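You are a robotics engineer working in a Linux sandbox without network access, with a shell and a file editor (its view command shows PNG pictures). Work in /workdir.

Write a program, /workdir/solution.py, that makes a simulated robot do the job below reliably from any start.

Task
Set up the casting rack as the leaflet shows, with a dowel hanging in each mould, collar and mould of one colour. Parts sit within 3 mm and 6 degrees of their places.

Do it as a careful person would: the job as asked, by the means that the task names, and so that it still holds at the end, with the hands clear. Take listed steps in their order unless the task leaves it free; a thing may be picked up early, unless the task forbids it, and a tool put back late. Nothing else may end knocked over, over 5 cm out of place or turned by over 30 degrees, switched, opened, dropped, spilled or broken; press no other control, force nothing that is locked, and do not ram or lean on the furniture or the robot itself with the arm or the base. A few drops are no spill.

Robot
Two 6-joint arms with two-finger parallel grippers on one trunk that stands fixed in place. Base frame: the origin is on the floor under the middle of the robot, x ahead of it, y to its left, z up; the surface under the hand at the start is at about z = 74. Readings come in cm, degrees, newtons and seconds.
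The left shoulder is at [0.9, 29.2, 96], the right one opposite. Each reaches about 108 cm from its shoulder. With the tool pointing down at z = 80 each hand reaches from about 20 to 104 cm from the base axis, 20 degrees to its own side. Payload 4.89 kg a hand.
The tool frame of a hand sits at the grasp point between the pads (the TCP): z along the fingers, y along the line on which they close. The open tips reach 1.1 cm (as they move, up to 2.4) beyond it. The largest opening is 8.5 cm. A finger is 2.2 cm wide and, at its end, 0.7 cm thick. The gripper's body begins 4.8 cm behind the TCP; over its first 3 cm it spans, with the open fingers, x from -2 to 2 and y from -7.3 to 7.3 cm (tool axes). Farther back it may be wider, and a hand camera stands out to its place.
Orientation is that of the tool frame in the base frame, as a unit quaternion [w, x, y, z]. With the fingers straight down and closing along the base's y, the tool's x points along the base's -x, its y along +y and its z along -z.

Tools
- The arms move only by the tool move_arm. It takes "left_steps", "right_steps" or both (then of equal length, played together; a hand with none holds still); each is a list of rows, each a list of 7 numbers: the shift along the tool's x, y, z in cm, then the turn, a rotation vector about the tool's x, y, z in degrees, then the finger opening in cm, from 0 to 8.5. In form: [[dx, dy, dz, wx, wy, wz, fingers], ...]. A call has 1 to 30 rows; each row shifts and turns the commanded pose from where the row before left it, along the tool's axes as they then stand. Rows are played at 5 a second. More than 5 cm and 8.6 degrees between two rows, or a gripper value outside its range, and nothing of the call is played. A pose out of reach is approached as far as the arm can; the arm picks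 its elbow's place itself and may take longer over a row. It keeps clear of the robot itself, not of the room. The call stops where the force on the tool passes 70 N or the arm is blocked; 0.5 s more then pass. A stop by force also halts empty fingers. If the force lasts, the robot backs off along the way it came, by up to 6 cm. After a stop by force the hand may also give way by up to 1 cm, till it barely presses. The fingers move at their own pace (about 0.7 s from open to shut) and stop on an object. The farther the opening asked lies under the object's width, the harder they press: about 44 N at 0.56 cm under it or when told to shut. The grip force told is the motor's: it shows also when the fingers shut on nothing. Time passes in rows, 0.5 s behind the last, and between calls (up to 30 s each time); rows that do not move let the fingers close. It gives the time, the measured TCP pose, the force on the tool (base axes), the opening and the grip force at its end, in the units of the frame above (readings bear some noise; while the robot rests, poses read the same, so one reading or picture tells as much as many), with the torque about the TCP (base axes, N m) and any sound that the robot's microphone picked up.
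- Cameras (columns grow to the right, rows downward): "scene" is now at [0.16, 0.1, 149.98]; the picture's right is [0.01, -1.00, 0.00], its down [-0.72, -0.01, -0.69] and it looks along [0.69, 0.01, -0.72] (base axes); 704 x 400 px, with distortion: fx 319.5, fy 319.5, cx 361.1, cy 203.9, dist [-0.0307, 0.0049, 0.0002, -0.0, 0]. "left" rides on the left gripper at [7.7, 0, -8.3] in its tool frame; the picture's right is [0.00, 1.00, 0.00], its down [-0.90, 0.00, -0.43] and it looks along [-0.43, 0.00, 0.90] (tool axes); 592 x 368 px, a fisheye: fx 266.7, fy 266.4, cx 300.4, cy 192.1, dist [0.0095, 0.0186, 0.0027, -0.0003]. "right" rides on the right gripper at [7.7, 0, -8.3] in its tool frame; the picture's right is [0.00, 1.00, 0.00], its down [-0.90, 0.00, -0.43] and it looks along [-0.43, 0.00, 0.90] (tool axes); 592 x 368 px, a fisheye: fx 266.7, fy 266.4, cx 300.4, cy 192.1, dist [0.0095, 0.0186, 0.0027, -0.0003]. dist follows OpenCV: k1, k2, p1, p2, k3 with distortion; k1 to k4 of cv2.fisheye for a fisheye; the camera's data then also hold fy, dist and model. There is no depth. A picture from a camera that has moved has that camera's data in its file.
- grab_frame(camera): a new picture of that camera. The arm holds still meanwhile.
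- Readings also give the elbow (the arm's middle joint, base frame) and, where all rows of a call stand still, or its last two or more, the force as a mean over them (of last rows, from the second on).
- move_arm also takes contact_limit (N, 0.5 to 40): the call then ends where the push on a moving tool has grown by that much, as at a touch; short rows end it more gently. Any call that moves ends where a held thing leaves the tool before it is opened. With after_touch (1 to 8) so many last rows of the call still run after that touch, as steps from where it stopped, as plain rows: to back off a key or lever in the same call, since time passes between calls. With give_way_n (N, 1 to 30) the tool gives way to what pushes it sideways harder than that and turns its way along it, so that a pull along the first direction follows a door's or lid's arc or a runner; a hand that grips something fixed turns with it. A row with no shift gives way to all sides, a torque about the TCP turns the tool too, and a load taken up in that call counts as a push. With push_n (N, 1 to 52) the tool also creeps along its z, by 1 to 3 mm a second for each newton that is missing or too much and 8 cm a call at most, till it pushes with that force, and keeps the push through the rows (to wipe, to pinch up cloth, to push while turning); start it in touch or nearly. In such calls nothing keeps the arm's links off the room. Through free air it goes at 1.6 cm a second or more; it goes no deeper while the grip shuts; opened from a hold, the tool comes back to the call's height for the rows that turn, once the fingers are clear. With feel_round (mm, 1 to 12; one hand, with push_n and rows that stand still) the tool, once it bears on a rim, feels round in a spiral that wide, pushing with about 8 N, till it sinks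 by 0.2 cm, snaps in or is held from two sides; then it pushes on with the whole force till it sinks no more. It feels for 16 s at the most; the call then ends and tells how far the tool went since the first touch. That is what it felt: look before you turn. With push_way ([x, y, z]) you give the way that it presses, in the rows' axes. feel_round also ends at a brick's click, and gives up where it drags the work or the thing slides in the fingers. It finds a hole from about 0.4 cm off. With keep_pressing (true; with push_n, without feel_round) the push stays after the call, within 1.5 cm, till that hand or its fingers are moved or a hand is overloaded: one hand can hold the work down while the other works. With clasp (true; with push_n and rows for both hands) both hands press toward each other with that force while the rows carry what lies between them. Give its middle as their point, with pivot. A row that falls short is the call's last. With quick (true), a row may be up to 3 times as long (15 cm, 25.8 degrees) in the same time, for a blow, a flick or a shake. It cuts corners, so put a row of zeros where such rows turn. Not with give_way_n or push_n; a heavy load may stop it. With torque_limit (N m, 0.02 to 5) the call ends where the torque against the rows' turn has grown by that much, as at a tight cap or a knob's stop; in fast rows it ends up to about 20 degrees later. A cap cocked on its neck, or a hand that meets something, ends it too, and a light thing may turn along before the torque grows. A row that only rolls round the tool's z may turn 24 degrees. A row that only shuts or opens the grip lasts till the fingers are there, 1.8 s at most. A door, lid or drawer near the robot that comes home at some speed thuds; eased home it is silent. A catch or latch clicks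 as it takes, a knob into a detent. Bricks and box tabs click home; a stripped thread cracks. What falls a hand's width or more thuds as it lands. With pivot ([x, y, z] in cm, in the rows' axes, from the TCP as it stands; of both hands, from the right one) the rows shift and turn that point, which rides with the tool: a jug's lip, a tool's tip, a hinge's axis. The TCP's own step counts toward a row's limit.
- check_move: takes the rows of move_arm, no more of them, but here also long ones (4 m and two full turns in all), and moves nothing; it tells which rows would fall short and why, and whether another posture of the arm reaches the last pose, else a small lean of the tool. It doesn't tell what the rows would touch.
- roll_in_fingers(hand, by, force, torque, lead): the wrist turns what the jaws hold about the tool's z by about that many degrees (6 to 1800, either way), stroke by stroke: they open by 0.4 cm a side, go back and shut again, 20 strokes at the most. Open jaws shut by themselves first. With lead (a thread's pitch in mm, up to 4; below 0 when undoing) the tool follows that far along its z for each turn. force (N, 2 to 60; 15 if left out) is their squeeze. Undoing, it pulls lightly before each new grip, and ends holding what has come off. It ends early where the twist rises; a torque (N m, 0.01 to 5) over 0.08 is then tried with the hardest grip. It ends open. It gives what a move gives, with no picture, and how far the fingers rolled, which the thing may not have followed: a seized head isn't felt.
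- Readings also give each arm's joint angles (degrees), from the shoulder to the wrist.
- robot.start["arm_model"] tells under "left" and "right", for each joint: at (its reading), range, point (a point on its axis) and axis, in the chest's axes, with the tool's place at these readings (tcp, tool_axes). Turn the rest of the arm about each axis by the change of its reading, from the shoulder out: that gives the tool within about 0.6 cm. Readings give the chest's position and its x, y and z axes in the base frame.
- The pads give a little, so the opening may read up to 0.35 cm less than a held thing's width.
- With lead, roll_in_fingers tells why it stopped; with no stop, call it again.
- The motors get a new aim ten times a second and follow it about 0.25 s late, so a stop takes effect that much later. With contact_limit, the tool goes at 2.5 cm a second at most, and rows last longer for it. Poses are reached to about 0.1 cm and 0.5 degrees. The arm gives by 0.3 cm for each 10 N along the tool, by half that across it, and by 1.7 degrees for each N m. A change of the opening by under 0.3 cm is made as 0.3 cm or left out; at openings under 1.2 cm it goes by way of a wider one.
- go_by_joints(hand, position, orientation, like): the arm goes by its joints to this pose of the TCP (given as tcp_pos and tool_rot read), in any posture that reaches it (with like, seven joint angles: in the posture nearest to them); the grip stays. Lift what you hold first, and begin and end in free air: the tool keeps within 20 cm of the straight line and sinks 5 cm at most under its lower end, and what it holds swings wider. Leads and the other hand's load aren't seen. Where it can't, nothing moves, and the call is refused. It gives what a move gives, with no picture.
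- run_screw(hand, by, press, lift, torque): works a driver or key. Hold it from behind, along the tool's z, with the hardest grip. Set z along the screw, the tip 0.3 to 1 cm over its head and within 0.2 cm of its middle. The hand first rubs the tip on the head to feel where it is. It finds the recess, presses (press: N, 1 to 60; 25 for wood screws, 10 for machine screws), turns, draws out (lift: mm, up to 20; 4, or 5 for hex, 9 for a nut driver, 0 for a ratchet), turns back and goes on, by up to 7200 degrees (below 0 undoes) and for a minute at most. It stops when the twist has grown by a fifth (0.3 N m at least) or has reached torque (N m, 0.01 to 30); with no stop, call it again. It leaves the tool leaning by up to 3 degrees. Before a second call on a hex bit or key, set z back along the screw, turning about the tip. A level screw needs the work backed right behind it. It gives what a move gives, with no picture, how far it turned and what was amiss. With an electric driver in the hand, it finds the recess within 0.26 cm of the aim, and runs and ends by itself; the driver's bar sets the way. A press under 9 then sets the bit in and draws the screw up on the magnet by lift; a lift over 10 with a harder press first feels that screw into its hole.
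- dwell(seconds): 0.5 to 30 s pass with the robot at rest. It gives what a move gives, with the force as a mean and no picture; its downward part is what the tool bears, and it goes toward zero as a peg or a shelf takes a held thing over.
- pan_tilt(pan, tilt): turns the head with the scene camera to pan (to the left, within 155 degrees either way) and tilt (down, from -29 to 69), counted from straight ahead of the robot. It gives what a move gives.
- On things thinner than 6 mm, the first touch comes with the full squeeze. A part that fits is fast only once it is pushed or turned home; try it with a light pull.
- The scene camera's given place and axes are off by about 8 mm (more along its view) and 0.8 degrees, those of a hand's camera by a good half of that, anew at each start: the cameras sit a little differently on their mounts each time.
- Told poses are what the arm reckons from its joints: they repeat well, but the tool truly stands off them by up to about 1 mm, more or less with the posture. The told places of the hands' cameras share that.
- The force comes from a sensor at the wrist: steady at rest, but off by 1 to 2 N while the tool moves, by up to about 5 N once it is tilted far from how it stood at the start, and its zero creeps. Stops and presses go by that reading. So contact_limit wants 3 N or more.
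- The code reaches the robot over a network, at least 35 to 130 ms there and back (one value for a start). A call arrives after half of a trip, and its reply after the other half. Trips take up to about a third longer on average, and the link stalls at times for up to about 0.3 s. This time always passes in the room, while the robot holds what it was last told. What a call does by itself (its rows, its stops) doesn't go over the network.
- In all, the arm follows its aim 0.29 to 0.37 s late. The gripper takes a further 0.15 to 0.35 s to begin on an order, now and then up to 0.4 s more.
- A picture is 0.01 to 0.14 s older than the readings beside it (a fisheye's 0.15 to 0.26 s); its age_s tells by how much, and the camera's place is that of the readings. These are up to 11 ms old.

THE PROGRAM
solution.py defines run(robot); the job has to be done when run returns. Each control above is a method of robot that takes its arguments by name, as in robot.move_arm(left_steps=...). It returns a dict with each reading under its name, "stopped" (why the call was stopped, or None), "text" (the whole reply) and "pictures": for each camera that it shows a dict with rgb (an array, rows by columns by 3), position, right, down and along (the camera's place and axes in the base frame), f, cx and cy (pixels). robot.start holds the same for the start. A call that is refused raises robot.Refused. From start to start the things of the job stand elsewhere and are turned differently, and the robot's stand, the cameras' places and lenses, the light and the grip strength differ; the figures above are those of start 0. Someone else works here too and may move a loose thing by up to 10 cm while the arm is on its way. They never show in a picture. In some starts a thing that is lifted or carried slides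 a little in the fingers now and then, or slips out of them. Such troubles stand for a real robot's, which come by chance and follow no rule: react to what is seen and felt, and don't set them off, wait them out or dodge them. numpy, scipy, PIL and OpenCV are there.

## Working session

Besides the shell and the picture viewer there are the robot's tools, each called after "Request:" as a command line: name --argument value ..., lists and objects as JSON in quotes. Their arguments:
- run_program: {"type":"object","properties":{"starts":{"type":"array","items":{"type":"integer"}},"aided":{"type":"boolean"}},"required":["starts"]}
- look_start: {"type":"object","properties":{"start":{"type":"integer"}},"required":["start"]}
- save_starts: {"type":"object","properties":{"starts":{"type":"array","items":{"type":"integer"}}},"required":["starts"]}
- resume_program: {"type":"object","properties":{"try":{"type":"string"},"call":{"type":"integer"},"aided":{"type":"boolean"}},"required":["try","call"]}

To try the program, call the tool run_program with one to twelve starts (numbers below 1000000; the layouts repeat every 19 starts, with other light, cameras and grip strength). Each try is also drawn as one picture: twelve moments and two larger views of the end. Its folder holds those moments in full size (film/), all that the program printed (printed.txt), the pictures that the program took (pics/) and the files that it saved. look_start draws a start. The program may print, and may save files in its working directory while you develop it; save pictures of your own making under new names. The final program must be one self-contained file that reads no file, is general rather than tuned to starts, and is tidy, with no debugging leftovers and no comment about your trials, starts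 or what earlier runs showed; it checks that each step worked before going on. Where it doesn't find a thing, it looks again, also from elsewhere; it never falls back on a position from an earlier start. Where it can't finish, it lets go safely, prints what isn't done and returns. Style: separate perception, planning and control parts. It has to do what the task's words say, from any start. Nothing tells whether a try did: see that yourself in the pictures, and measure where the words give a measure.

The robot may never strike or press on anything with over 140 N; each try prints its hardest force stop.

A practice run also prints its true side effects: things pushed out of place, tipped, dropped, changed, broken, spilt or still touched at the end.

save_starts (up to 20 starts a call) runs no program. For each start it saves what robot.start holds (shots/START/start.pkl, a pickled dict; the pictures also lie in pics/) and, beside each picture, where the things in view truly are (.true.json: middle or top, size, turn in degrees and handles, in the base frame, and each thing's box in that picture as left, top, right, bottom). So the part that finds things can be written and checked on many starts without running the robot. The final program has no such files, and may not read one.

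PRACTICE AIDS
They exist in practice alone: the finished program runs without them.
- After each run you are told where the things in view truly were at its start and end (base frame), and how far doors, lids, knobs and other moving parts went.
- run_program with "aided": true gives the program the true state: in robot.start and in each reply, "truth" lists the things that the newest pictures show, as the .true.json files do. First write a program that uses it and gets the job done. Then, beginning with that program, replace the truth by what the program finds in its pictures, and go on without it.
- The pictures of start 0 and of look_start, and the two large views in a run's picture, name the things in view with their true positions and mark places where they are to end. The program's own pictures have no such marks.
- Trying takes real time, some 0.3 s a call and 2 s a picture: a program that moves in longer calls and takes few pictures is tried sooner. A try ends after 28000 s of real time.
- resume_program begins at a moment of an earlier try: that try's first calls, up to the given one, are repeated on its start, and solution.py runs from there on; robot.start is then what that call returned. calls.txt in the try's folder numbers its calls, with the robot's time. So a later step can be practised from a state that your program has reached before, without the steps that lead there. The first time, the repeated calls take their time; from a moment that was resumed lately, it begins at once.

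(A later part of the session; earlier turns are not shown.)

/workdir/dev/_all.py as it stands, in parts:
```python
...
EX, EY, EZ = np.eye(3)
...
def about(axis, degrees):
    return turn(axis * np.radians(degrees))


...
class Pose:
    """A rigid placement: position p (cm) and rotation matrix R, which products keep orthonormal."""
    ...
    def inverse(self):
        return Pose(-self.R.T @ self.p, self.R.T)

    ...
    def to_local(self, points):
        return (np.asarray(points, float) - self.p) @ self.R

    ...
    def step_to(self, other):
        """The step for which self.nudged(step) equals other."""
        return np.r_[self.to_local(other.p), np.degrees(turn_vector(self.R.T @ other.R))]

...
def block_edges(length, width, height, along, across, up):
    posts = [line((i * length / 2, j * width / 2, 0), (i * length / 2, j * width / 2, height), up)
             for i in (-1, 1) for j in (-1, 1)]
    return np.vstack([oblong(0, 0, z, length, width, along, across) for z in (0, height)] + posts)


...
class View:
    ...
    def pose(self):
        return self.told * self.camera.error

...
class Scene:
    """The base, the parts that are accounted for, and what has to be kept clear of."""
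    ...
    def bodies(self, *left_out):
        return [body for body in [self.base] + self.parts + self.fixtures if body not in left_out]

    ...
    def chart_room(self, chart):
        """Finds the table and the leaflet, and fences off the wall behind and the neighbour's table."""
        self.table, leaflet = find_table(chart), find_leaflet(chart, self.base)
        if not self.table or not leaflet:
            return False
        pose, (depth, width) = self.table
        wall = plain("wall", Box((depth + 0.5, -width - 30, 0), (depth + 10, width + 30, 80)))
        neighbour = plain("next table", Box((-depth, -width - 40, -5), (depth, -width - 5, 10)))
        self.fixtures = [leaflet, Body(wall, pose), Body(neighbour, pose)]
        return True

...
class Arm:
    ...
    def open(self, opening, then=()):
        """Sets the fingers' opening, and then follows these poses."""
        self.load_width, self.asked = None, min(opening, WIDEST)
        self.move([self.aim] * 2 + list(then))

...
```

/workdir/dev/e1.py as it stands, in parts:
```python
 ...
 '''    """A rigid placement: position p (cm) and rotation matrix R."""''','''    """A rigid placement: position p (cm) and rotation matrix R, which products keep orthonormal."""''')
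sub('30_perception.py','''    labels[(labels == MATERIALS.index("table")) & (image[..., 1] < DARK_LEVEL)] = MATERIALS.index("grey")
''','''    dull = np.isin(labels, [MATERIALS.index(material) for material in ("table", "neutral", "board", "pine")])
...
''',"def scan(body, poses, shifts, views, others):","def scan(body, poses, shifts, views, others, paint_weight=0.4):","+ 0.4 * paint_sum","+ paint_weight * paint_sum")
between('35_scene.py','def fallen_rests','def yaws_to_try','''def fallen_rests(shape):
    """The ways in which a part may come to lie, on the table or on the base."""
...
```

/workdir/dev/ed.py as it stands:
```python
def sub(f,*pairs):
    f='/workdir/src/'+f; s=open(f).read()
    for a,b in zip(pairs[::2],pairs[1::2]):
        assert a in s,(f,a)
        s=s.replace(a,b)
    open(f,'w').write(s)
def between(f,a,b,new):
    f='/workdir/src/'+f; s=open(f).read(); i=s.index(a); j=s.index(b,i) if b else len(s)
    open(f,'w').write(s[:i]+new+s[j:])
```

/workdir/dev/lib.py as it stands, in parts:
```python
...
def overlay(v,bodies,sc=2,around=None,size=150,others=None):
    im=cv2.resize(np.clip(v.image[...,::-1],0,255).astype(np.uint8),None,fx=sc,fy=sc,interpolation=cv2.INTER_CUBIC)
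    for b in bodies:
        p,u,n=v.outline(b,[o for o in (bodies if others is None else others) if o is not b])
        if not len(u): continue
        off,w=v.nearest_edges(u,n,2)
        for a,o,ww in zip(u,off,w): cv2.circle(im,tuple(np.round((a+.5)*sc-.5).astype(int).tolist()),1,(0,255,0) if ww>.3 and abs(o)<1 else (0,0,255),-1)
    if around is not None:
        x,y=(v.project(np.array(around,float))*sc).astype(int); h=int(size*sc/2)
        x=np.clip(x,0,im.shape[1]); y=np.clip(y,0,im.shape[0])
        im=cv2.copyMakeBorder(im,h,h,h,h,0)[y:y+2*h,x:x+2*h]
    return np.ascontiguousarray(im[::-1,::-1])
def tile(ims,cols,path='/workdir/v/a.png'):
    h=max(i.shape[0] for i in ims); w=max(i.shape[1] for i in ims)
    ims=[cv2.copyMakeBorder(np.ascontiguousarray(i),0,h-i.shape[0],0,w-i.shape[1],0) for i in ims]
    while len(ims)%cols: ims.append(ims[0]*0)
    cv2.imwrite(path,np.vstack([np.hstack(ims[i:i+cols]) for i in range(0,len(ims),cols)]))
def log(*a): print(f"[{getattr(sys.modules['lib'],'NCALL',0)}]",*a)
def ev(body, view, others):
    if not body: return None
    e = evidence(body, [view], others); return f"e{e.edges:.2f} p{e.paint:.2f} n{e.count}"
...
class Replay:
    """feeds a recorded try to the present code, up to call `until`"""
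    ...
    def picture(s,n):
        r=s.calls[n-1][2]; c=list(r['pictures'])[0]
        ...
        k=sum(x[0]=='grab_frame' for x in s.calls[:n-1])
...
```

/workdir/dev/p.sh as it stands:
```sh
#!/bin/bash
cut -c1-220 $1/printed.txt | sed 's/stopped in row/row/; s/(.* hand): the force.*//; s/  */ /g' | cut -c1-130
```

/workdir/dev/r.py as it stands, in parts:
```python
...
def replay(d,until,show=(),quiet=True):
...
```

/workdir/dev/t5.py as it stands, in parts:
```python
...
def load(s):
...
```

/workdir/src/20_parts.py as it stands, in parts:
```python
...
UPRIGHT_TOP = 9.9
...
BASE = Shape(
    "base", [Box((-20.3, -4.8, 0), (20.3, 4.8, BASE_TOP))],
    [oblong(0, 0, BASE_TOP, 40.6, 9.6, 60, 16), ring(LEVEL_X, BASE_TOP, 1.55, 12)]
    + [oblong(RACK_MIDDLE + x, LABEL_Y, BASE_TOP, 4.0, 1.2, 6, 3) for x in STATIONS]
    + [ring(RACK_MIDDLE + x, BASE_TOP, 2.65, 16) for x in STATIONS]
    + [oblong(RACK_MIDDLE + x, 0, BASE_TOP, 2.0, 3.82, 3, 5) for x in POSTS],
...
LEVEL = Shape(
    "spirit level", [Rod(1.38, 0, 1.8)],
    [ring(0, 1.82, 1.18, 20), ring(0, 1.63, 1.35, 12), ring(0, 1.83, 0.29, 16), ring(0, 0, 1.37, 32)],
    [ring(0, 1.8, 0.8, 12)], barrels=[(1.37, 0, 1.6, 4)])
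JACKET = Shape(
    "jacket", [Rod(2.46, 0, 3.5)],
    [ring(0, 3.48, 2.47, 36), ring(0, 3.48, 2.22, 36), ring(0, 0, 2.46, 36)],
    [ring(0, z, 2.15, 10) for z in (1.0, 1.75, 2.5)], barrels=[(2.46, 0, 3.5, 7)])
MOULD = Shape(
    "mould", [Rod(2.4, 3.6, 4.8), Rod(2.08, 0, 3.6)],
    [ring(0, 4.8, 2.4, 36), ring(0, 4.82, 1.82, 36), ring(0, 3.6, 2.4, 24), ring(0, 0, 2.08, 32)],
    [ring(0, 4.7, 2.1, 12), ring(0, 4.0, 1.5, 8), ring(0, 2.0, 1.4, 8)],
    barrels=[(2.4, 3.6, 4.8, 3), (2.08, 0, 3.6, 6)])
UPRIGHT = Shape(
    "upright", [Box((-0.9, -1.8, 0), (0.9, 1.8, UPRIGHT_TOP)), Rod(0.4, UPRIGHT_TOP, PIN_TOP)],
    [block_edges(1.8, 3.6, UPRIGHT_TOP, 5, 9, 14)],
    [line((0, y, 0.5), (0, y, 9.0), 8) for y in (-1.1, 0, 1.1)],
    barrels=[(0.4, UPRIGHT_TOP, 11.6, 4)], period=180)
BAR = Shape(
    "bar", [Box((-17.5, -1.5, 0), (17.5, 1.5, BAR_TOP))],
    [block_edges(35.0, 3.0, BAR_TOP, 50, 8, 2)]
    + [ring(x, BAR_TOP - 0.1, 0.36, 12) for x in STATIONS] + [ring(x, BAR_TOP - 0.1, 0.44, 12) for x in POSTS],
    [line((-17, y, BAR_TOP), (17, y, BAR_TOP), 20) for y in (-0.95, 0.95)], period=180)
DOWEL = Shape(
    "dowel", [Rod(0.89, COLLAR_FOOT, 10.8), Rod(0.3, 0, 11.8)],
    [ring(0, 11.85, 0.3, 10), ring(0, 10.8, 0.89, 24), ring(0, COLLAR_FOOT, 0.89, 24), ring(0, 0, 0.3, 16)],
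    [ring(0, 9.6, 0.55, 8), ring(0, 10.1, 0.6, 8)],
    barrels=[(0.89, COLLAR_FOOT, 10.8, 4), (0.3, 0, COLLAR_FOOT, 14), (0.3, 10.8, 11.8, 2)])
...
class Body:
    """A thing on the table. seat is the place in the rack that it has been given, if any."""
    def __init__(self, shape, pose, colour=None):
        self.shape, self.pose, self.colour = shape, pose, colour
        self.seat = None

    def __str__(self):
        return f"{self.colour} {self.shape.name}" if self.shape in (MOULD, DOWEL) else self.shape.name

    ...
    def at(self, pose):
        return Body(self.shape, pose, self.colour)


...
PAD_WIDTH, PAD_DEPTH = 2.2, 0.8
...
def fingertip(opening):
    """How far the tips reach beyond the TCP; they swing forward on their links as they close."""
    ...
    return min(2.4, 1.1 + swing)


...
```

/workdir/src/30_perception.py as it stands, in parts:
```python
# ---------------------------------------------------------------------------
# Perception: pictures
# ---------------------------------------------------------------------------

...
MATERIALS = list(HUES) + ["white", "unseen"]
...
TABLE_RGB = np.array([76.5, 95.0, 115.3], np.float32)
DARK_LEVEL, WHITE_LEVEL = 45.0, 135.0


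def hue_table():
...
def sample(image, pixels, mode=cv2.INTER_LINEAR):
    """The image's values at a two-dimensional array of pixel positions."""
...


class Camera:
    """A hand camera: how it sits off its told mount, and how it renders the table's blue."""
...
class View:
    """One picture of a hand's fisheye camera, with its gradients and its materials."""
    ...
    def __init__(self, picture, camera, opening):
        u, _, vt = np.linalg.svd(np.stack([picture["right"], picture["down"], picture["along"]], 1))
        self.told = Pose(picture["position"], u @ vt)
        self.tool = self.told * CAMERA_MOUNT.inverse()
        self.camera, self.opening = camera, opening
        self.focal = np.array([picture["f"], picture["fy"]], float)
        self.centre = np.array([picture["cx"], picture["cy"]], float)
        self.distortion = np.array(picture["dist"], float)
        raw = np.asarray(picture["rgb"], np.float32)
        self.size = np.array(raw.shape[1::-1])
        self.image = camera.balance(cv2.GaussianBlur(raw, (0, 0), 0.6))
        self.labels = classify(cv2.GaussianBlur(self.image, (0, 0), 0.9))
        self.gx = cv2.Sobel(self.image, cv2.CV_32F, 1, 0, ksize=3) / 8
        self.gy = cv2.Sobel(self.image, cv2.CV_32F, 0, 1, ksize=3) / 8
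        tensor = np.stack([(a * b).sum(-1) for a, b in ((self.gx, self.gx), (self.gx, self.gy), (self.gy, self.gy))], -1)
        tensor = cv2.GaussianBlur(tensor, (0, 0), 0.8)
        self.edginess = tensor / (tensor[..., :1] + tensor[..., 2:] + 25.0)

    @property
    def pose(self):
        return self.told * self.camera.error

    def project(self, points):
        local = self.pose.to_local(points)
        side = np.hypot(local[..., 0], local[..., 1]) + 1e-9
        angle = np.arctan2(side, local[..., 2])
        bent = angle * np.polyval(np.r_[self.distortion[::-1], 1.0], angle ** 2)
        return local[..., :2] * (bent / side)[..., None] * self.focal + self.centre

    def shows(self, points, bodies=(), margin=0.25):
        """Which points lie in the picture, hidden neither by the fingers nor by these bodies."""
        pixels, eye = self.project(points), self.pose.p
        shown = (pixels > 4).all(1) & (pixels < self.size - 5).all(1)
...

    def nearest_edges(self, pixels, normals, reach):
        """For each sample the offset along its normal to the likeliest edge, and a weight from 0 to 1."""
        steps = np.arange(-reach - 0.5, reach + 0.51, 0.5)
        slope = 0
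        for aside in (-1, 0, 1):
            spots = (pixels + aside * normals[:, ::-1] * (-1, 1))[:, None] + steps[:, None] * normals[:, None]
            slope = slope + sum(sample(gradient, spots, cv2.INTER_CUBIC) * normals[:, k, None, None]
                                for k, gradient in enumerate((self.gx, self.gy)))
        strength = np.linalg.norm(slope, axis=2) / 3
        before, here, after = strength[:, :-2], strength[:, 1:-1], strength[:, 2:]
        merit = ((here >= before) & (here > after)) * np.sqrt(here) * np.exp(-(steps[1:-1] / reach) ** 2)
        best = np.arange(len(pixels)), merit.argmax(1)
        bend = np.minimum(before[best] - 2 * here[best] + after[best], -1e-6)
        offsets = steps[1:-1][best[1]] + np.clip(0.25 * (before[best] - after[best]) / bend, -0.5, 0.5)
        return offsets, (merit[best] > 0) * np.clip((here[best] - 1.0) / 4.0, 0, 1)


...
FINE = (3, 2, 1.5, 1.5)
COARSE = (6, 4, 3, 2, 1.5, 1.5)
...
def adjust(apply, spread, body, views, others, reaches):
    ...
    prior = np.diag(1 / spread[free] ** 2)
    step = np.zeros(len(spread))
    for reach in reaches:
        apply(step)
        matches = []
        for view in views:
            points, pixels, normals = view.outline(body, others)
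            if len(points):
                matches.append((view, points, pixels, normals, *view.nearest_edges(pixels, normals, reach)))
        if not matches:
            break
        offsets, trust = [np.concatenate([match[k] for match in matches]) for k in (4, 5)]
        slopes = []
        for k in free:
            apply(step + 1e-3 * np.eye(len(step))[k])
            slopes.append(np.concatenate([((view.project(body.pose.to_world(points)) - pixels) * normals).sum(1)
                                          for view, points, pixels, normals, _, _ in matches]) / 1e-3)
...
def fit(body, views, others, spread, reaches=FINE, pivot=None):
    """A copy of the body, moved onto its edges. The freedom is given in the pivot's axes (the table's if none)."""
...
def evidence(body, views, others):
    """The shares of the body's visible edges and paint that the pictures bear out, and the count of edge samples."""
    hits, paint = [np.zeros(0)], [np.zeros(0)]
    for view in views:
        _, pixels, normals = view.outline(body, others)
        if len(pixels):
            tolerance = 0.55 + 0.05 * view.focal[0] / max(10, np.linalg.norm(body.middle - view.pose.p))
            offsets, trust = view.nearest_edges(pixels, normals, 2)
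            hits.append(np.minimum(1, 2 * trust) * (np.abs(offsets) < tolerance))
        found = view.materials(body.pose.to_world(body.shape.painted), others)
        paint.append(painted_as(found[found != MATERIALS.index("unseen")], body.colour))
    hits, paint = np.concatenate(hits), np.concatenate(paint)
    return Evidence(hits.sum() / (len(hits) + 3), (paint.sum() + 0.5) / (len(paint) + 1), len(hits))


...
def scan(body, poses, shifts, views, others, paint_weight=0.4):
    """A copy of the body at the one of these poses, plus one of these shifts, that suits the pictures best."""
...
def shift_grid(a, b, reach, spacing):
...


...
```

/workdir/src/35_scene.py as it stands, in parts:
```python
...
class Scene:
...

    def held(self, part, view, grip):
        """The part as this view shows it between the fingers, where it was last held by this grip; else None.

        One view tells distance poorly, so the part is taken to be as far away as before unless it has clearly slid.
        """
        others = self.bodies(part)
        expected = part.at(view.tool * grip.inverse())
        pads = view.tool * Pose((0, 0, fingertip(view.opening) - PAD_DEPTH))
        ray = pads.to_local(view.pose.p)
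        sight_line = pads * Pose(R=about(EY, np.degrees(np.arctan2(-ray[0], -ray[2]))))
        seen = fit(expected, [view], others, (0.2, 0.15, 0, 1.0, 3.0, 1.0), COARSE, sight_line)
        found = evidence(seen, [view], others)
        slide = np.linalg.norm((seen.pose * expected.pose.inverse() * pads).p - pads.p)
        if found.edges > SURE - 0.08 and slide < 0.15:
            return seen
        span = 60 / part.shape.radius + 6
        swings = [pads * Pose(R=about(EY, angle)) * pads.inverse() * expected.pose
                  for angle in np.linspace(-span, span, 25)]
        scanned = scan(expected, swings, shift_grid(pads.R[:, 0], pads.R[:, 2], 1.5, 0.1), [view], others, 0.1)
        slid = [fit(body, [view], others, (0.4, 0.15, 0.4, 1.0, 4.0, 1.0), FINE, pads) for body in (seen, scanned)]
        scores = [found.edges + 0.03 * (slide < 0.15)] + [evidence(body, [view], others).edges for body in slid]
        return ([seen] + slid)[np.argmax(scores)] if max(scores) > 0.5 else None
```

```bash
cd /workdir; bash dev/p.sh runs/008_start0 | grep -n "upright" ; bash dev/p.sh runs/008_start0 | sed -n '/^\[1[23][0-9]\] upright/,/^\[185\]/p' | cut -c1-100 | head -90
```

```text
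140:[137] upright right 0.8 1.8 [75. 15. 84. 13. 10. 0.]
184:[170] upright left 0.1 1.8 [83. 16. 83. -9. -0. 0.]
272:Looking again: the upright didn't go in.
273:Stopped: the upright didn't go in.
[137] upright right 0.8 1.8 [75. 15. 84. 13. 10. 0.]
[139] seen [ 0.06 -0.16 0. ] e0.93 p0.94 n66
[141] seen [0.06 0.03 0. ] e0.89 p0.98 n66
[142] grip 1.8 1.8 [-0.5 1.3 0.4]
[144] held [ 0.01 0. -0. 0.01 0.09 -0.28] e0.91 p0.98 n49
[144] rack [ 0.03 -0. 0. ] 0.03 e0.98 p0.95 n227
[144] error [0.19 0.02 5.02]
[146] held [-0.02 0.29 0.03 2.24 0.11 -0.18] e0.88 p0.98 n49
[146] rack [ 0. -0. 0.] 0.01 e0.98 p0.98 n184
[146] error [0.38 0.03 0.12]
[148] held [-0.08 0.39 -0.08 2.33 0.48 -0.47] e0.85 p0.98 n49
[148] rack [0.02 0. 0. ] -0.04 e0.98 p0.98 n180
[148] error [0.35 0.06 0.12]
[150] held [-0.05 0.35 -0.07 2.14 0.23 -0.33] e0.84 p0.98 n49
[150] rack [-0.02 -0.02 0. ] 0.04 e0.98 p0.98 n180
[150] error [0.38 0.1 0.14]
[152] stop right row 11 
[152] lowered 1.09 [-0.2 -0.5 1.4]
[154] held [-0.02 -0.09 0.02 -0.52 0.1 -0.28] e0.86 p0.98 n49
[154] rack [0.02 0.01 0. ] 0.01 e0.98 p0.98 n182
[154] error [0.1 0.05 0.25]
[155] stop right row 10 
[155] lowered 1.29 [-0.7 -0.9 1. ]
[157] held [-0.08 0.44 -0.09 2.66 0.46 -0.35] e0.75 p0.98 n50
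[157] rack [-0.01 0.04 0. ] -0.01 e0.98 p0.98 n184
[157] error [0.62 0.12 0.21]
[159] held [ 0.2 -0.99 0.3 -6.3 -1.13 0.5 ] e0.86 p0.98 n49
[159] rack [ 0. -0.05 0. ] -0.02 e0.98 p0.98 n187
[159] error [0.96 0.3 0.49]
[161] held [ 0.01 -0.14 0.03 -0.85 -0.06 0.35] e0.82 p0.98 n49
[161] rack [-0.02 0.02 0. ] 0.01 e0.97 p0.98 n186
[161] error [0.18 0.02 0.04]
[162] stop right row 10 
[162] lowered 1.41 [-0.9 -0.2 1.8]
[164] held [ 0.02 -0.14 0.03 -0.84 -0.14 0.14] e0.91 p0.98 n49
[164] rack [ 0. -0. 0.] 0.0 e0.98 p0.98 n189
[164] error [0.39 0.09 0.23]
[166] held [-0.01 0.16 -0.03 0.98 0.06 0.01] e0.87 p0.98 n49
[166] rack [-0. 0.01 0. ] 0.01 e0.98 p0.98 n183
[166] error [0.17 0.04 0.1 ]
[167] stop right row 18 
[167] lowered -0.02 [ 0.4 -0.9 1.8]
[169] rack [-0.01 0.01 0. ] -0.0 e0.98 p0.96 n224
[169] verify [ 0.01 -0.01 0. ] 0.02 e0.93 p0.93 n58
[170] upright left 0.1 1.8 [83. 16. 83. -9. -0. 0.]
[172] seen [0.01 0.08 0. ] e0.96 p0.98 n70
[174] seen [ 0.05 -0.02 0. ] e0.91 p0.94 n66
[175] grip 1.8 1.8 [-0.2 0.6 0.4]
[177] held [-0.01 0.04 -0.01 0.22 0.18 0.05] e0.91 p0.94 n50
[177] rack [-0.03 0.07 0. ] -0.02 e0.98 p0.98 n197
[177] error [0.09 0.05 0.97]
[179] held [-0.01 0.28 -0.04 1.58 0.1 0.09] e0.82 p0.98 n50
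[179] rack [ 0.01 -0.02 0. ] -0.01 e0.98 p0.98 n186
[179] error [0.25 0.04 0.08]
[181] held [ 0.02 0.2 -0.03 1.14 -0.05 0.45] e0.89 p0.98 n50
[181] rack [-0. -0.01 0. ] 0.01 e0.98 p0.98 n182
[181] error [0.27 0.06 0.12]
[183] held [ 0.07 0.29 -0.04 1.68 -0.38 0.36] e0.78 p0.98 n50
[183] rack [0.02 0.01 0. ] 0.01 e0.98 p0.98 n185
[183] error [0.3 0.07 0.08]
[185] stop left row 11 
```

```bash
cd /workdir; cat > dev/s1.py <<'E'
# saves the state of a replay at given calls (scene, cameras, part, grip) for offline tests of the in-hand fit
from r import *
import lib, copy
d=sys.argv[1]; want=[int(x) for x in sys.argv[2:]]
out={}
h0=Scene.held
def held(self,part,view,grip):
    if view.n in want:
        ser=lambda b:(b.shape.name,b.pose.p,b.pose.R,b.colour)
        out[view.n]=dict(part=ser(part),grip=(grip.p,grip.R),others=[ser(b) for b in self.bodies(part) if b.shape.name not in('wall','next table','leaflet')],err=(view.camera.error.p,view.camera.error.R),rgb=view.camera.table_rgb,opening=view.opening)
    return h0(self,part,view,grip)
Scene.held=held
replay(d,max(want)+1,[0])
pickle.dump(out,open('dev/held_%s.pkl'%os.path.basename(d),'wb')); print(list(out))
E
time python3 dev/s1.py runs/008_start0 144 177
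```

```text
end 178 End()
[144, 177]
real	0m29.947s
user	0m29.660s
sys	0m0.243s
```

```bash
cd /workdir; python3 - <<'E'
import sys; sys.path.insert(0,'dev')
from ed import *
between('30_perception.py','    def nearest_edges','\n\n# ------','''    def paint_mask(self, materials):
        """How much each pixel shows one of these materials, and the gradients of that."""
        if materials not in self.masks:
            shown = np.isin(self.labels, [MATERIALS.index(material) for material in materials]).astype(np.float32)
            mask = cv2.GaussianBlur(shown, (0, 0), 0.7)
            self.masks[materials] = np.dstack([cv2.dilate(mask, np.ones((3, 3)))]
                                              + [cv2.Sobel(mask, cv2.CV_32F, *axis) / 8 for axis in ((1, 0), (0, 1))])
        return self.masks[materials]

    def nearest_edges(self, pixels, normals, reach, materials=()):
        """For each sample the offset along its normal to the likeliest edge, and a weight from 0 to 1.

        With materials, only edges that have one of them on a side count, and the border of these is an edge too.
        """
        steps = np.arange(-reach - 0.5, reach + 0.51, 0.5)
        slope = paint = 0
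        for aside in (-1, 0, 1):
            spots = (pixels + aside * normals[:, ::-1] * (-1, 1))[:, None] + steps[:, None] * normals[:, None]
            slope = slope + sum(sample(gradient, spots, cv2.INTER_CUBIC) * normals[:, k, None, None]
                                for k, gradient in enumerate((self.gx, self.gy))) / 3
            if materials:
                paint = paint + sample(self.paint_mask(materials), spots) / 3
        strength = np.linalg.norm(slope, axis=2)
        own = np.ones(strength.shape)
        if materials:
            strength = np.hypot(strength, PAINT_CONTRAST * (paint[..., 1:] * normals[:, None]).sum(2))
            own = (2 * paint[..., 0]).clip(0, 1) ** 2
        before, here, after = strength[:, :-2], strength[:, 1:-1], strength[:, 2:]
        merit = ((here >= before) & (here > after)) * np.sqrt(here) * own[:, 1:-1] * np.exp(-(steps[1:-1] / reach) ** 2)
        best = np.arange(len(pixels)), merit.argmax(1)
        bend = np.minimum(before[best] - 2 * here[best] + after[best], -1e-6)
        offsets = steps[1:-1][best[1]] + np.clip(0.25 * (before[best] - after[best]) / bend, -0.5, 0.5)
        return offsets, (merit[best] > 0) * own[:, 1:-1][best] * np.clip((here[best] - 1.0) / 4.0, 0, 1)
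''')
sub('30_perception.py','''        self.edginess = tensor / (tensor[..., :1] + tensor[..., 2:] + 25.0)
''','''        self.edginess = tensor / (tensor[..., :1] + tensor[..., 2:] + 25.0)
        self.masks = {}
''','DARK_LEVEL, WHITE_LEVEL = 45.0, 135.0\n','DARK_LEVEL, WHITE_LEVEL = 45.0, 135.0\nPAINT_CONTRAST = 30.0\n',
'*view.nearest_edges(pixels, normals, reach)))','*view.nearest_edges(pixels, normals, reach, body.marks)))',
'view.nearest_edges(pixels, normals, 2)','view.nearest_edges(pixels, normals, 2, body.marks)')
sub('20_parts.py','''        self.seat = None

    def __str__''','''        self.seat = None
        self.marks = ()

    def __str__''','''        return Body(self.shape, pose, self.colour)''','''        body = Body(self.shape, pose, self.colour)
        body.marks = self.marks
        return body''')
E
cat > dev/s2.py <<'E'
from lib import *
import lib
d=sys.argv[1]; S=pickle.load(open('dev/held_%s.pkl'%os.path.basename(d),'rb')); R=Replay(d)
SH={s.name:s for s in (BASE,LEVEL,JACKET,MOULD,UPRIGHT,BAR,DOWEL)}
mk=lambda t:Body(SH[t[0]],Pose(t[1],t[2]),t[3])
ims=[]; show=[int(x) for x in sys.argv[2:]]
keys=sorted(S)
for k,n0 in enumerate(keys):
    s=S[n0]; cam=Camera(); cam.error=Pose(*s['err']); cam.table_rgb=s['rgb']
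    part=mk(s['part']); grip=Pose(*s['grip']); others=[mk(t) for t in s['others']]
    sc=Scene(others[0]); sc.parts=others[1:]+[part]
    for n in range(n0,len(R.calls)):
        if R.calls[n-1][0]!='grab_frame': continue
        c,p=R.picture(n)
        if abs(R.calls[n-2][2][c+'_grip_width']-s['opening'])>.3: break
        v=View(p,cam,s['opening']); row=[]
        for marks in ((),('walnut',)):
            part.marks=marks
            seen=sc.held(part,v,grip)
            row.append(f"{grip.inverse().step_to(v.tool.inverse()*seen.pose).round(2)} {ev(seen,v,others)}" if seen else 'None')
        print(n,round((v.tool*grip.inverse()).p[2]-74,2),*row)
        if n in show: ims.append(overlay(v,[seen],sc=4,around=seen.pose.p,size=90,others=others))
if ims: tile(ims,4)
E
python3 dev/s2.py runs/008_start0 146 150 159 179 183 193 199 222
```

```text
144 7.66 [ 0.01  0.   -0.    0.01  0.09 -0.28] e0.91 p0.98 n49 [ 0.02  0.03 -0.01  0.17 -0.01 -0.02] e0.65 p0.98 n49
146 2.66 [ 0.    0.25 -0.05  1.47  0.14 -0.26] e0.83 p0.98 n49 [ 0.03 -0.   -0.   -0.02 -0.01  0.08] e0.71 p0.98 n49
148 2.67 [ 0.01  0.08  0.07  0.96  0.04 -0.31] e0.86 p0.98 n49 [ 0.01  0.15  0.05  1.36  0.07 -0.32] e0.74 p0.98 n49
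150 2.75 [ 0.    0.12  0.06  1.21  0.12 -0.4 ] e0.88 p0.98 n49 [ 0.01  0.15  0.06  1.37  0.09 -0.17] e0.66 p0.98 n49
154 3.05 [ 0.02  0.06  0.07  0.86 -0.02 -0.12] e0.88 p0.94 n49 [ 0.03  0.1   0.07  1.1  -0.06 -0.08] e0.65 p0.94 n49
157 3.0 [ 0.02  0.15  0.06  1.42 -0.01 -0.07] e0.87 p0.98 n49 [ 0.02  0.12  0.06  1.25  0.02 -0.08] e0.67 p0.98 n49
159 2.94 [-0.01  0.06  0.07  0.86  0.19 -0.4 ] e0.91 p0.98 n49 [-0.    0.2   0.13  1.17  0.08 -0.3 ] e0.71 p0.98 n49
161 2.59 [-0.    0.18  0.05  1.58  0.15 -0.28] e0.86 p0.98 n49 [0.01 0.12 0.06 1.2  0.15 0.05] e0.72 p0.98 n49
164 2.77 [ 0.01  0.02 -0.    0.15  0.1  -0.13] e0.91 p0.98 n49 [ 0.02  0.05 -0.01  0.33  0.03 -0.03] e0.76 p0.98 n49
166 2.52 [-0.01  0.19 -0.04  1.17  0.16 -0.2 ] e0.79 p0.98 n49 [ 0.01  0.19 -0.04  1.14  0.07 -0.11] e0.72 p0.98 n49
177 3.63 [-0.01  0.04 -0.01  0.22  0.18  0.05] e0.91 p0.94 n50 [ 0.    0.05 -0.01  0.24  0.14  0.28] e0.76 p0.94 n50
179 2.68 [-0.02  0.32 -0.05  1.8   0.26  0.1 ] e0.80 p0.98 n50 [-0.01  0.05 -0.01  0.27  0.17 -0.02] e0.74 p0.94 n50
181 2.66 [-0.02  0.04 -0.01  0.21  0.31  0.19] e0.87 p0.94 n50 [-0.    0.06 -0.01  0.33  0.26  0.43] e0.76 p0.94 n50
183 2.78 [-0.04  0.04 -0.01  0.22  0.37 -0.22] e0.86 p0.94 n51 [-0.02  0.05 -0.01  0.24  0.29  0.13] e0.70 p0.94 n50
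187 2.93 [-0.02  0.07  0.05  0.89  0.28  0.19] e0.88 p0.94 n48 [-0.02  0.03 -0.    0.19  0.28  0.12] e0.74 p0.94 n50
189 2.84 [-0.04  0.08  0.04  0.98  0.43  0.12] e0.87 p0.94 n49 [-0.04  0.07 -0.02  0.32  0.38 -0.04] e0.71 p0.94 n50
191 3.03 [-0.05  0.02 -0.01  0.06  0.5  -0.12] e0.83 p0.94 n51 [-0.05  0.11 -0.02  0.57  0.4  -0.18] e0.70 p0.94 n51
193 3.24 [-0.05  0.01 -0.01  0.05  0.54  0.13] e0.78 p0.94 n51 [-0.06  0.09 -0.02  0.45  0.52 -0.05] e0.63 p0.94 n51
197 4.2 [-0.04  0.02 -0.01  0.1   0.39  0.21] e0.87 p0.94 n50 [-0.04  0.03 -0.01  0.15  0.39  0.18] e0.60 p0.94 n50
199 3.88 [-0.03 -0.    0.   -0.01  0.35  0.32] e0.84 p0.94 n50 [-0.04  0.02 -0.    0.08  0.36  0.12] e0.63 p0.94 n50
201 3.36 [-0.04  0.03 -0.    0.16  0.67  0.81] e0.87 p0.94 n49 [-0.05  0.15 -0.03  0.81  0.47 -0.03] e0.71 p0.94 n51
203 2.72 [-0.05  0.06 -0.01  0.31  0.12 -0.95] e0.85 p0.94 n50 [-0.04  0.09 -0.02  0.47  0.43  0.21] e0.67 p0.94 n50
207 3.12 [-0.07  0.03 -0.01  0.12  0.69  0.2 ] e0.87 p0.94 n51 [-0.07  0.08 -0.02  0.4   0.61  0.2 ] e0.71 p0.94 n51
209 3.3 [-0.05  0.05 -0.01  0.24  0.47  0.2 ] e0.84 p0.94 n50 [-0.05  0.07 -0.01  0.36  0.4   0.12] e0.64 p0.94 n50
211 4.27 [-0.04  0.01 -0.01  0.04  0.38  0.14] e0.89 p0.94 n50 [-0.04  0.01 -0.01  0.02  0.43  0.25] e0.62 p0.94 n50
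213 3.24 [-0.06  0.06  0.05  0.85  0.54 -0.02] e0.86 p0.94 n49 [-0.04  0.14  0.04  1.3   0.37 -0.19] e0.73 p0.94 n49
216 3.28 [-0.05  0.09  0.04  1.05  0.48  0.08] e0.85 p0.94 n49 [-0.04  0.12  0.04  1.25  0.45  0.04] e0.74 p0.94 n49
218 3.17 [-0.05  0.01 -0.    0.07  0.49  0.11] e0.87 p0.94 n50 [-0.05  0.06 -0.01  0.32  0.51  0.27] e0.76 p0.94 n50
220 3.27 [-0.07  0.02 -0.    0.15  0.6   0.06] e0.79 p0.94 n51 [-0.08  0.1   0.07  0.23  0.81  0.32] e0.66 p0.94 n51
222 3.3 [-0.04  0.01  0.    0.1   0.47  0.17] e0.80 p0.94 n50 [-0.06  0.14 -0.02  0.86  0.57 -0.04] e0.70 p0.94 n51
226 2.74 [-0.07  0.03 -0.01  0.19  0.62 -0.02] e0.83 p0.94 n51 [-0.06  0.1  -0.02  0.56  0.61  0.37] e0.76 p0.94 n50
228 2.64 [-0.08  0.03 -0.01  0.14  0.67 -0.02] e0.85 p0.94 n51 [-0.07  0.03 -0.01  0.15  0.66  0.15] e0.76 p0.94 n51
230 3.18 [-0.07  0.16 -0.03  0.88  0.57 -0.05] e0.80 p0.94 n51 [-0.06  0.16 -0.03  0.9   0.55  0.1 ] e0.67 p0.94 n51
232 3.39 [-0.06 -0.14  0.02 -0.82  0.55 -0.04] e0.85 p0.94 n51 [-0.04 -0.17 -0.01 -0.88  0.41  0.17] e0.64 p0.94 n50
```

View /workdir/v/a.png

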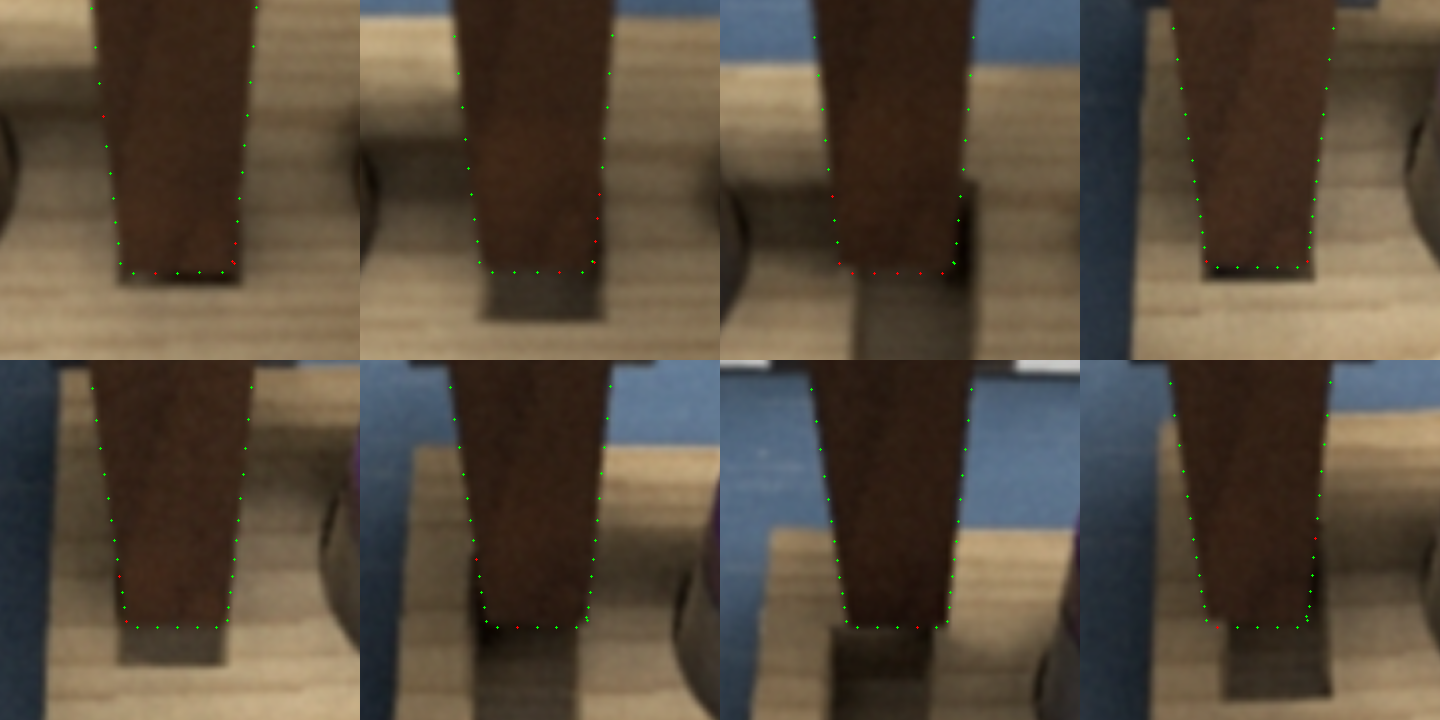

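```bash
cd /workdir; sed -i 's/off,w=v.nearest_edges(u,n,2)/off,w=v.nearest_edges(u,n,2,b.marks)/' dev/lib.py; sed -i 's/sc=4,around=seen.pose.p,size=90,others=others))/sc=2.2,around=seen.middle+2*EZ,size=230,others=others)); ims.append(cv2.resize(labimg(v)[20:250,180:410],None,fx=2.2,fy=2.2,interpolation=0))/; s/tile(ims,4)/tile(ims,2)/' dev/s2.py; rm -f v/a.png; python3 dev/s2.py runs/008_start0 144 183 >/dev/null
```

```text
(no output)
```

View /workdir/v/a.png

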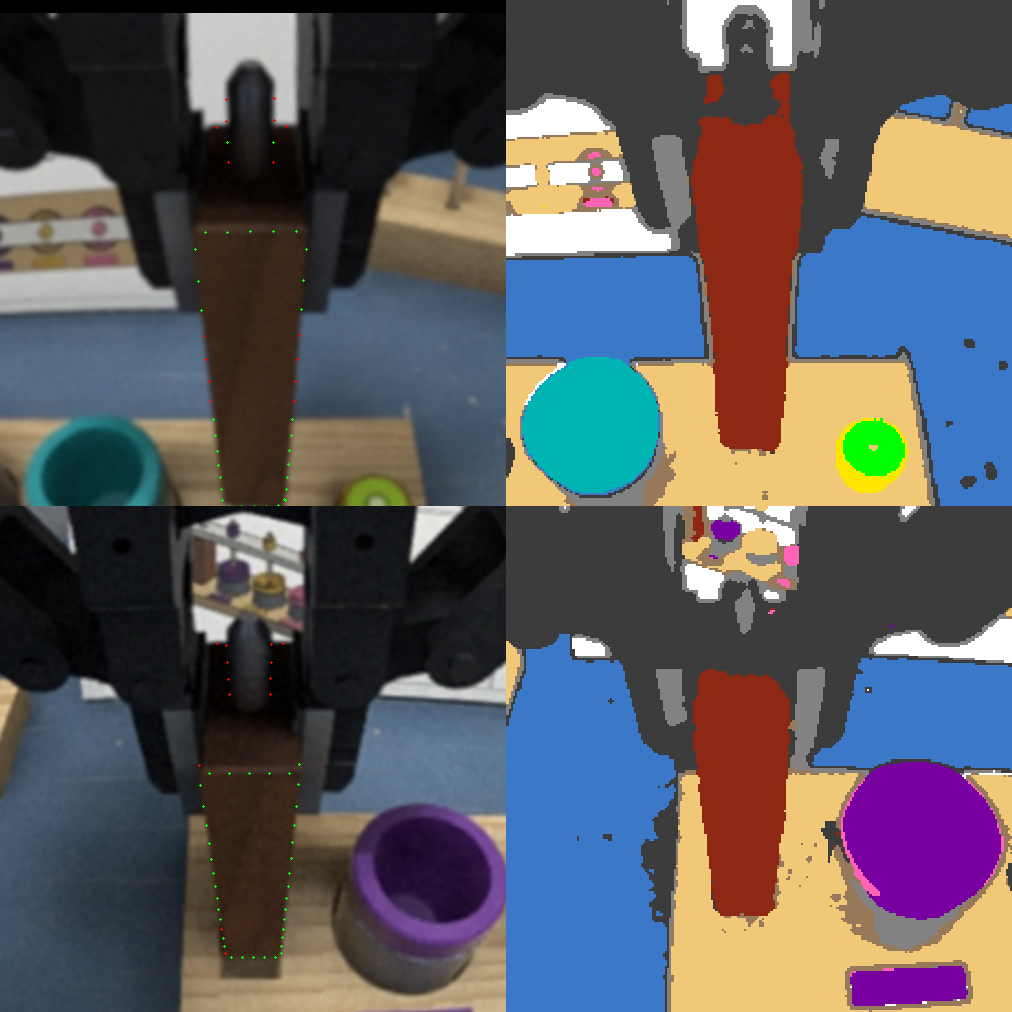

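```bash
cd /workdir; python3 - <<'E'
import sys; sys.path.insert(0,'dev')
from ed import *
sub('30_perception.py',
'''        With materials, only edges that have one of them on a side count, and the border of these is an edge too.
''','''        With materials, edges beside one of them are preferred, and their border counts as an edge even in shade.
''',
'own = (2 * paint[..., 0]).clip(0, 1) ** 2','own = 0.35 + 0.65 * (2 * paint[..., 0]).clip(0, 1) ** 2',
'(merit[best] > 0) * own[:, 1:-1][best] * np.clip','(merit[best] > 0) * np.clip',
'body.marks','body.materials')
sub('20_parts.py','''        self.marks = ()
''','','''        body = Body(self.shape, pose, self.colour)
        body.marks = self.marks
        return body''','''        return Body(self.shape, pose, self.colour)''',
'''    @property
    def standing(self):''','''    @property
    def materials(self):
        """What tells a tall part's outline from the edges of the hole under it."""
        return {UPRIGHT: ("walnut",), DOWEL: ("pine", "board", self.colour)}.get(self.shape, ())

    @property
    def standing(self):''',
'block_edges(1.8, 3.6, UPRIGHT_TOP, 5, 9, 14)','block_edges(1.8, 3.6, UPRIGHT_TOP, 8, 12, 14)')
between('35_scene.py','    def held(',None,'''    def held(self, part, view, grip):
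        """The part as this view shows it between the fingers, where it was last held by this grip; else None.

        One view tells distance poorly, so the part is taken to be as far away as before unless it has clearly slid.
        """
        others = self.bodies(part)
        expected = part.at(view.tool * grip.inverse())
        pads = view.tool * Pose((0, 0, fingertip(view.opening) - PAD_DEPTH))
        ray = pads.to_local(view.pose.p)
        sight_line = pads * Pose(R=about(EY, np.degrees(np.arctan2(-ray[0], -ray[2]))))
        firm = fit(expected, [view], others, (0.1, 0.1, 0, 1.0, 1.0, 1.0), FINE, sight_line)
        swung = fit(expected, [view], others, (0.2, 0.15, 0, 1.0, 3.0, 1.0), COARSE, sight_line)
        span = 60 / part.shape.radius + 6
        swings = [pads * Pose(R=about(EY, angle)) * pads.inverse() * expected.pose
                  for angle in np.linspace(-span, span, 25)]
        scanned = scan(expected, swings, shift_grid(pads.R[:, 0], pads.R[:, 2], 1.5, 0.1), [view], others, 0.1)
        slid = [fit(body, [view], others, (0.4, 0.15, 0.4, 1.0, 4.0, 1.0), FINE, pads) for body in (swung, scanned)]
        candidates = [firm, swung] + slid
        scores = np.array([evidence(body, [view], others).edges for body in candidates]) + (0.07, 0.02, 0, 0)
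        log("   scores", scores.round(2))  # dev
        return candidates[scores.argmax()] if scores.max() > 0.5 else None
''')
E
sed -i 's/b.marks/b.materials/' dev/lib.py
sed -i "s/for marks in ((),('walnut',)):/for marks in (1,):/; s/            part.marks=marks//" dev/s2.py; time python3 dev/s2.py runs/008_start0 | paste - - | cut -c1-120
```

```text
[0]    scores [1.   0.95 0.93 0.93]	144 7.66 [ 0.02  0.   -0.    0.01 -0.02 -0.11] e0.93 p0.98 n58
[0]    scores [0.91 0.89 0.87 0.9 ]	146 2.66 [ 0.03 -0.01  0.   -0.03 -0.05  0.07] e0.84 p0.98 n58
[0]    scores [0.96 0.91 0.89 0.85]	148 2.67 [ 0.02  0.1  -0.02  0.59 -0.01 -0.16] e0.89 p0.98 n58
[0]    scores [0.94 0.89 0.87 0.82]	150 2.75 [ 0.02  0.08 -0.02  0.48  0.01 -0.25] e0.87 p0.98 n58
[0]    scores [0.97 0.92 0.91 0.91]	154 3.05 [ 0.03  0.05 -0.01  0.3  -0.05 -0.15] e0.90 p0.98 n58
[0]    scores [0.96 0.92 0.88 0.9 ]	157 3.0 [ 0.01  0.05 -0.01  0.31 -0.04 -0.38] e0.89 p0.98 n58
[0]    scores [0.94 0.93 0.91 0.9 ]	159 2.94 [-0.    0.1  -0.02  0.62  0.13 -0.24] e0.87 p0.98 n58
[0]    scores [0.94 0.9  0.88 0.91]	161 2.59 [ 0.01  0.05 -0.01  0.32  0.02 -0.17] e0.87 p0.98 n58
[0]    scores [0.99 0.95 0.93 0.87]	164 2.77 [ 0.02  0.05 -0.01  0.3   0.02 -0.01] e0.92 p0.98 n58
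[0]    scores [0.87 0.82 0.88 0.87]	166 2.52 [ 0.01  0.22  0.04  0.83  0.1  -0.05] e0.88 p0.98 n58
[0]    scores [0.99 0.96 0.92 0.85]	177 3.63 [ 0.01  0.05 -0.01  0.26  0.19  0.59] e0.92 p0.94 n59
[0]    scores [0.92 0.87 0.89 0.89]	179 2.68 [-0.01  0.05 -0.01  0.26  0.23  0.12] e0.85 p0.94 n58
[0]    scores [0.97 0.91 0.89 0.9 ]	181 2.66 [-0.01  0.06 -0.01  0.33  0.34  0.65] e0.90 p0.94 n59
[0]    scores [0.91 0.86 0.83 0.84]	183 2.78 [-0.02  0.04 -0.01  0.25  0.27 -0.01] e0.84 p0.94 n58
[0]    scores [0.94 0.91 0.89 0.87]	187 2.93 [-0.02  0.02 -0.    0.15  0.23 -0.1 ] e0.87 p0.94 n58
[0]    scores [0.91 0.89 0.89 0.78]	189 2.84 [-0.04  0.07 -0.01  0.42  0.39 -0.01] e0.84 p0.94 n58
[0]    scores [0.88 0.82 0.84 0.75]	191 3.03 [-0.04  0.12 -0.01  0.77  0.42  0.08] e0.81 p0.94 n58
[0]    scores [0.86 0.82 0.79 0.79]	193 3.24 [-0.05  0.06 -0.01  0.33  0.53  0.22] e0.79 p0.94 n58
[0]    scores [0.94 0.89 0.87 0.82]	197 4.2 [-0.04  0.03 -0.01  0.19  0.41  0.25] e0.87 p0.94 n58
[0]    scores [0.97 0.92 0.9  0.84]	199 3.88 [-0.04  0.01 -0.    0.07  0.37  0.17] e0.90 p0.94 n58
[0]    scores [0.88 0.85 0.83 0.74]	201 3.36 [-0.04  0.14 -0.02  0.84  0.51  0.39] e0.81 p0.94 n58
[0]    scores [0.87 0.89 0.87 0.8 ]	203 2.72 [-0.03  0.07 -0.01  0.39  0.58  1.12] e0.87 p0.94 n59
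[0]    scores [0.96 0.91 0.89 0.76]	207 3.12 [-0.06  0.08 -0.02  0.42  0.62  0.39] e0.89 p0.94 n58
[0]    scores [0.96 0.91 0.89 0.9 ]	209 3.3 [-0.04  0.07 -0.01  0.41  0.45  0.27] e0.89 p0.94 n58
[0]    scores [0.94 0.89 0.85 0.86]	211 4.27 [-0.05  0.01 -0.01  0.04  0.43  0.11] e0.87 p0.94 n58
[0]    scores [0.93 0.91 0.89 0.9 ]	213 3.24 [-0.05  0.08 -0.02  0.45  0.49  0.15] e0.86 p0.94 n58
[0]    scores [0.93 0.91 0.89 0.86]	216 3.28 [-0.05  0.08 -0.01  0.45  0.5   0.12] e0.86 p0.94 n58
[0]    scores [0.96 0.92 0.92 0.88]	218 3.17 [-0.06  0.05 -0.01  0.31  0.56 -0.01] e0.89 p0.94 n58
[0]    scores [0.82 0.77 0.77 0.8 ]	220 3.27 [-0.06  0.03 -0.    0.17  0.58  0.04] e0.75 p0.94 n58
[0]    scores [0.89 0.84 0.85 0.83]	222 3.3 [-0.06  0.13 -0.02  0.69  0.55  0.11] e0.82 p0.94 n58
[0]    scores [0.96 0.91 0.89 0.89]	226 2.74 [-0.07  0.09 -0.01  0.53  0.6   0.1 ] e0.89 p0.94 n58
[0]    scores [0.92 0.89 0.85 0.85]	228 2.64 [-0.07  0.03 -0.01  0.14  0.64  0.09] e0.85 p0.94 n58
[0]    scores [0.96 0.87 0.84 0.89]	230 3.18 [-0.06 -0.03  0.   -0.21  0.51  0.14] e0.89 p0.94 n58
[0]    scores [0.86 0.79 0.79 0.85]	232 3.39 [-0.07  0.09 -0.02  0.5   0.6  -0.02] e0.79 p0.94 n58
real	0m8.817s
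user	0m8.887s
sys	0m0.086s
```

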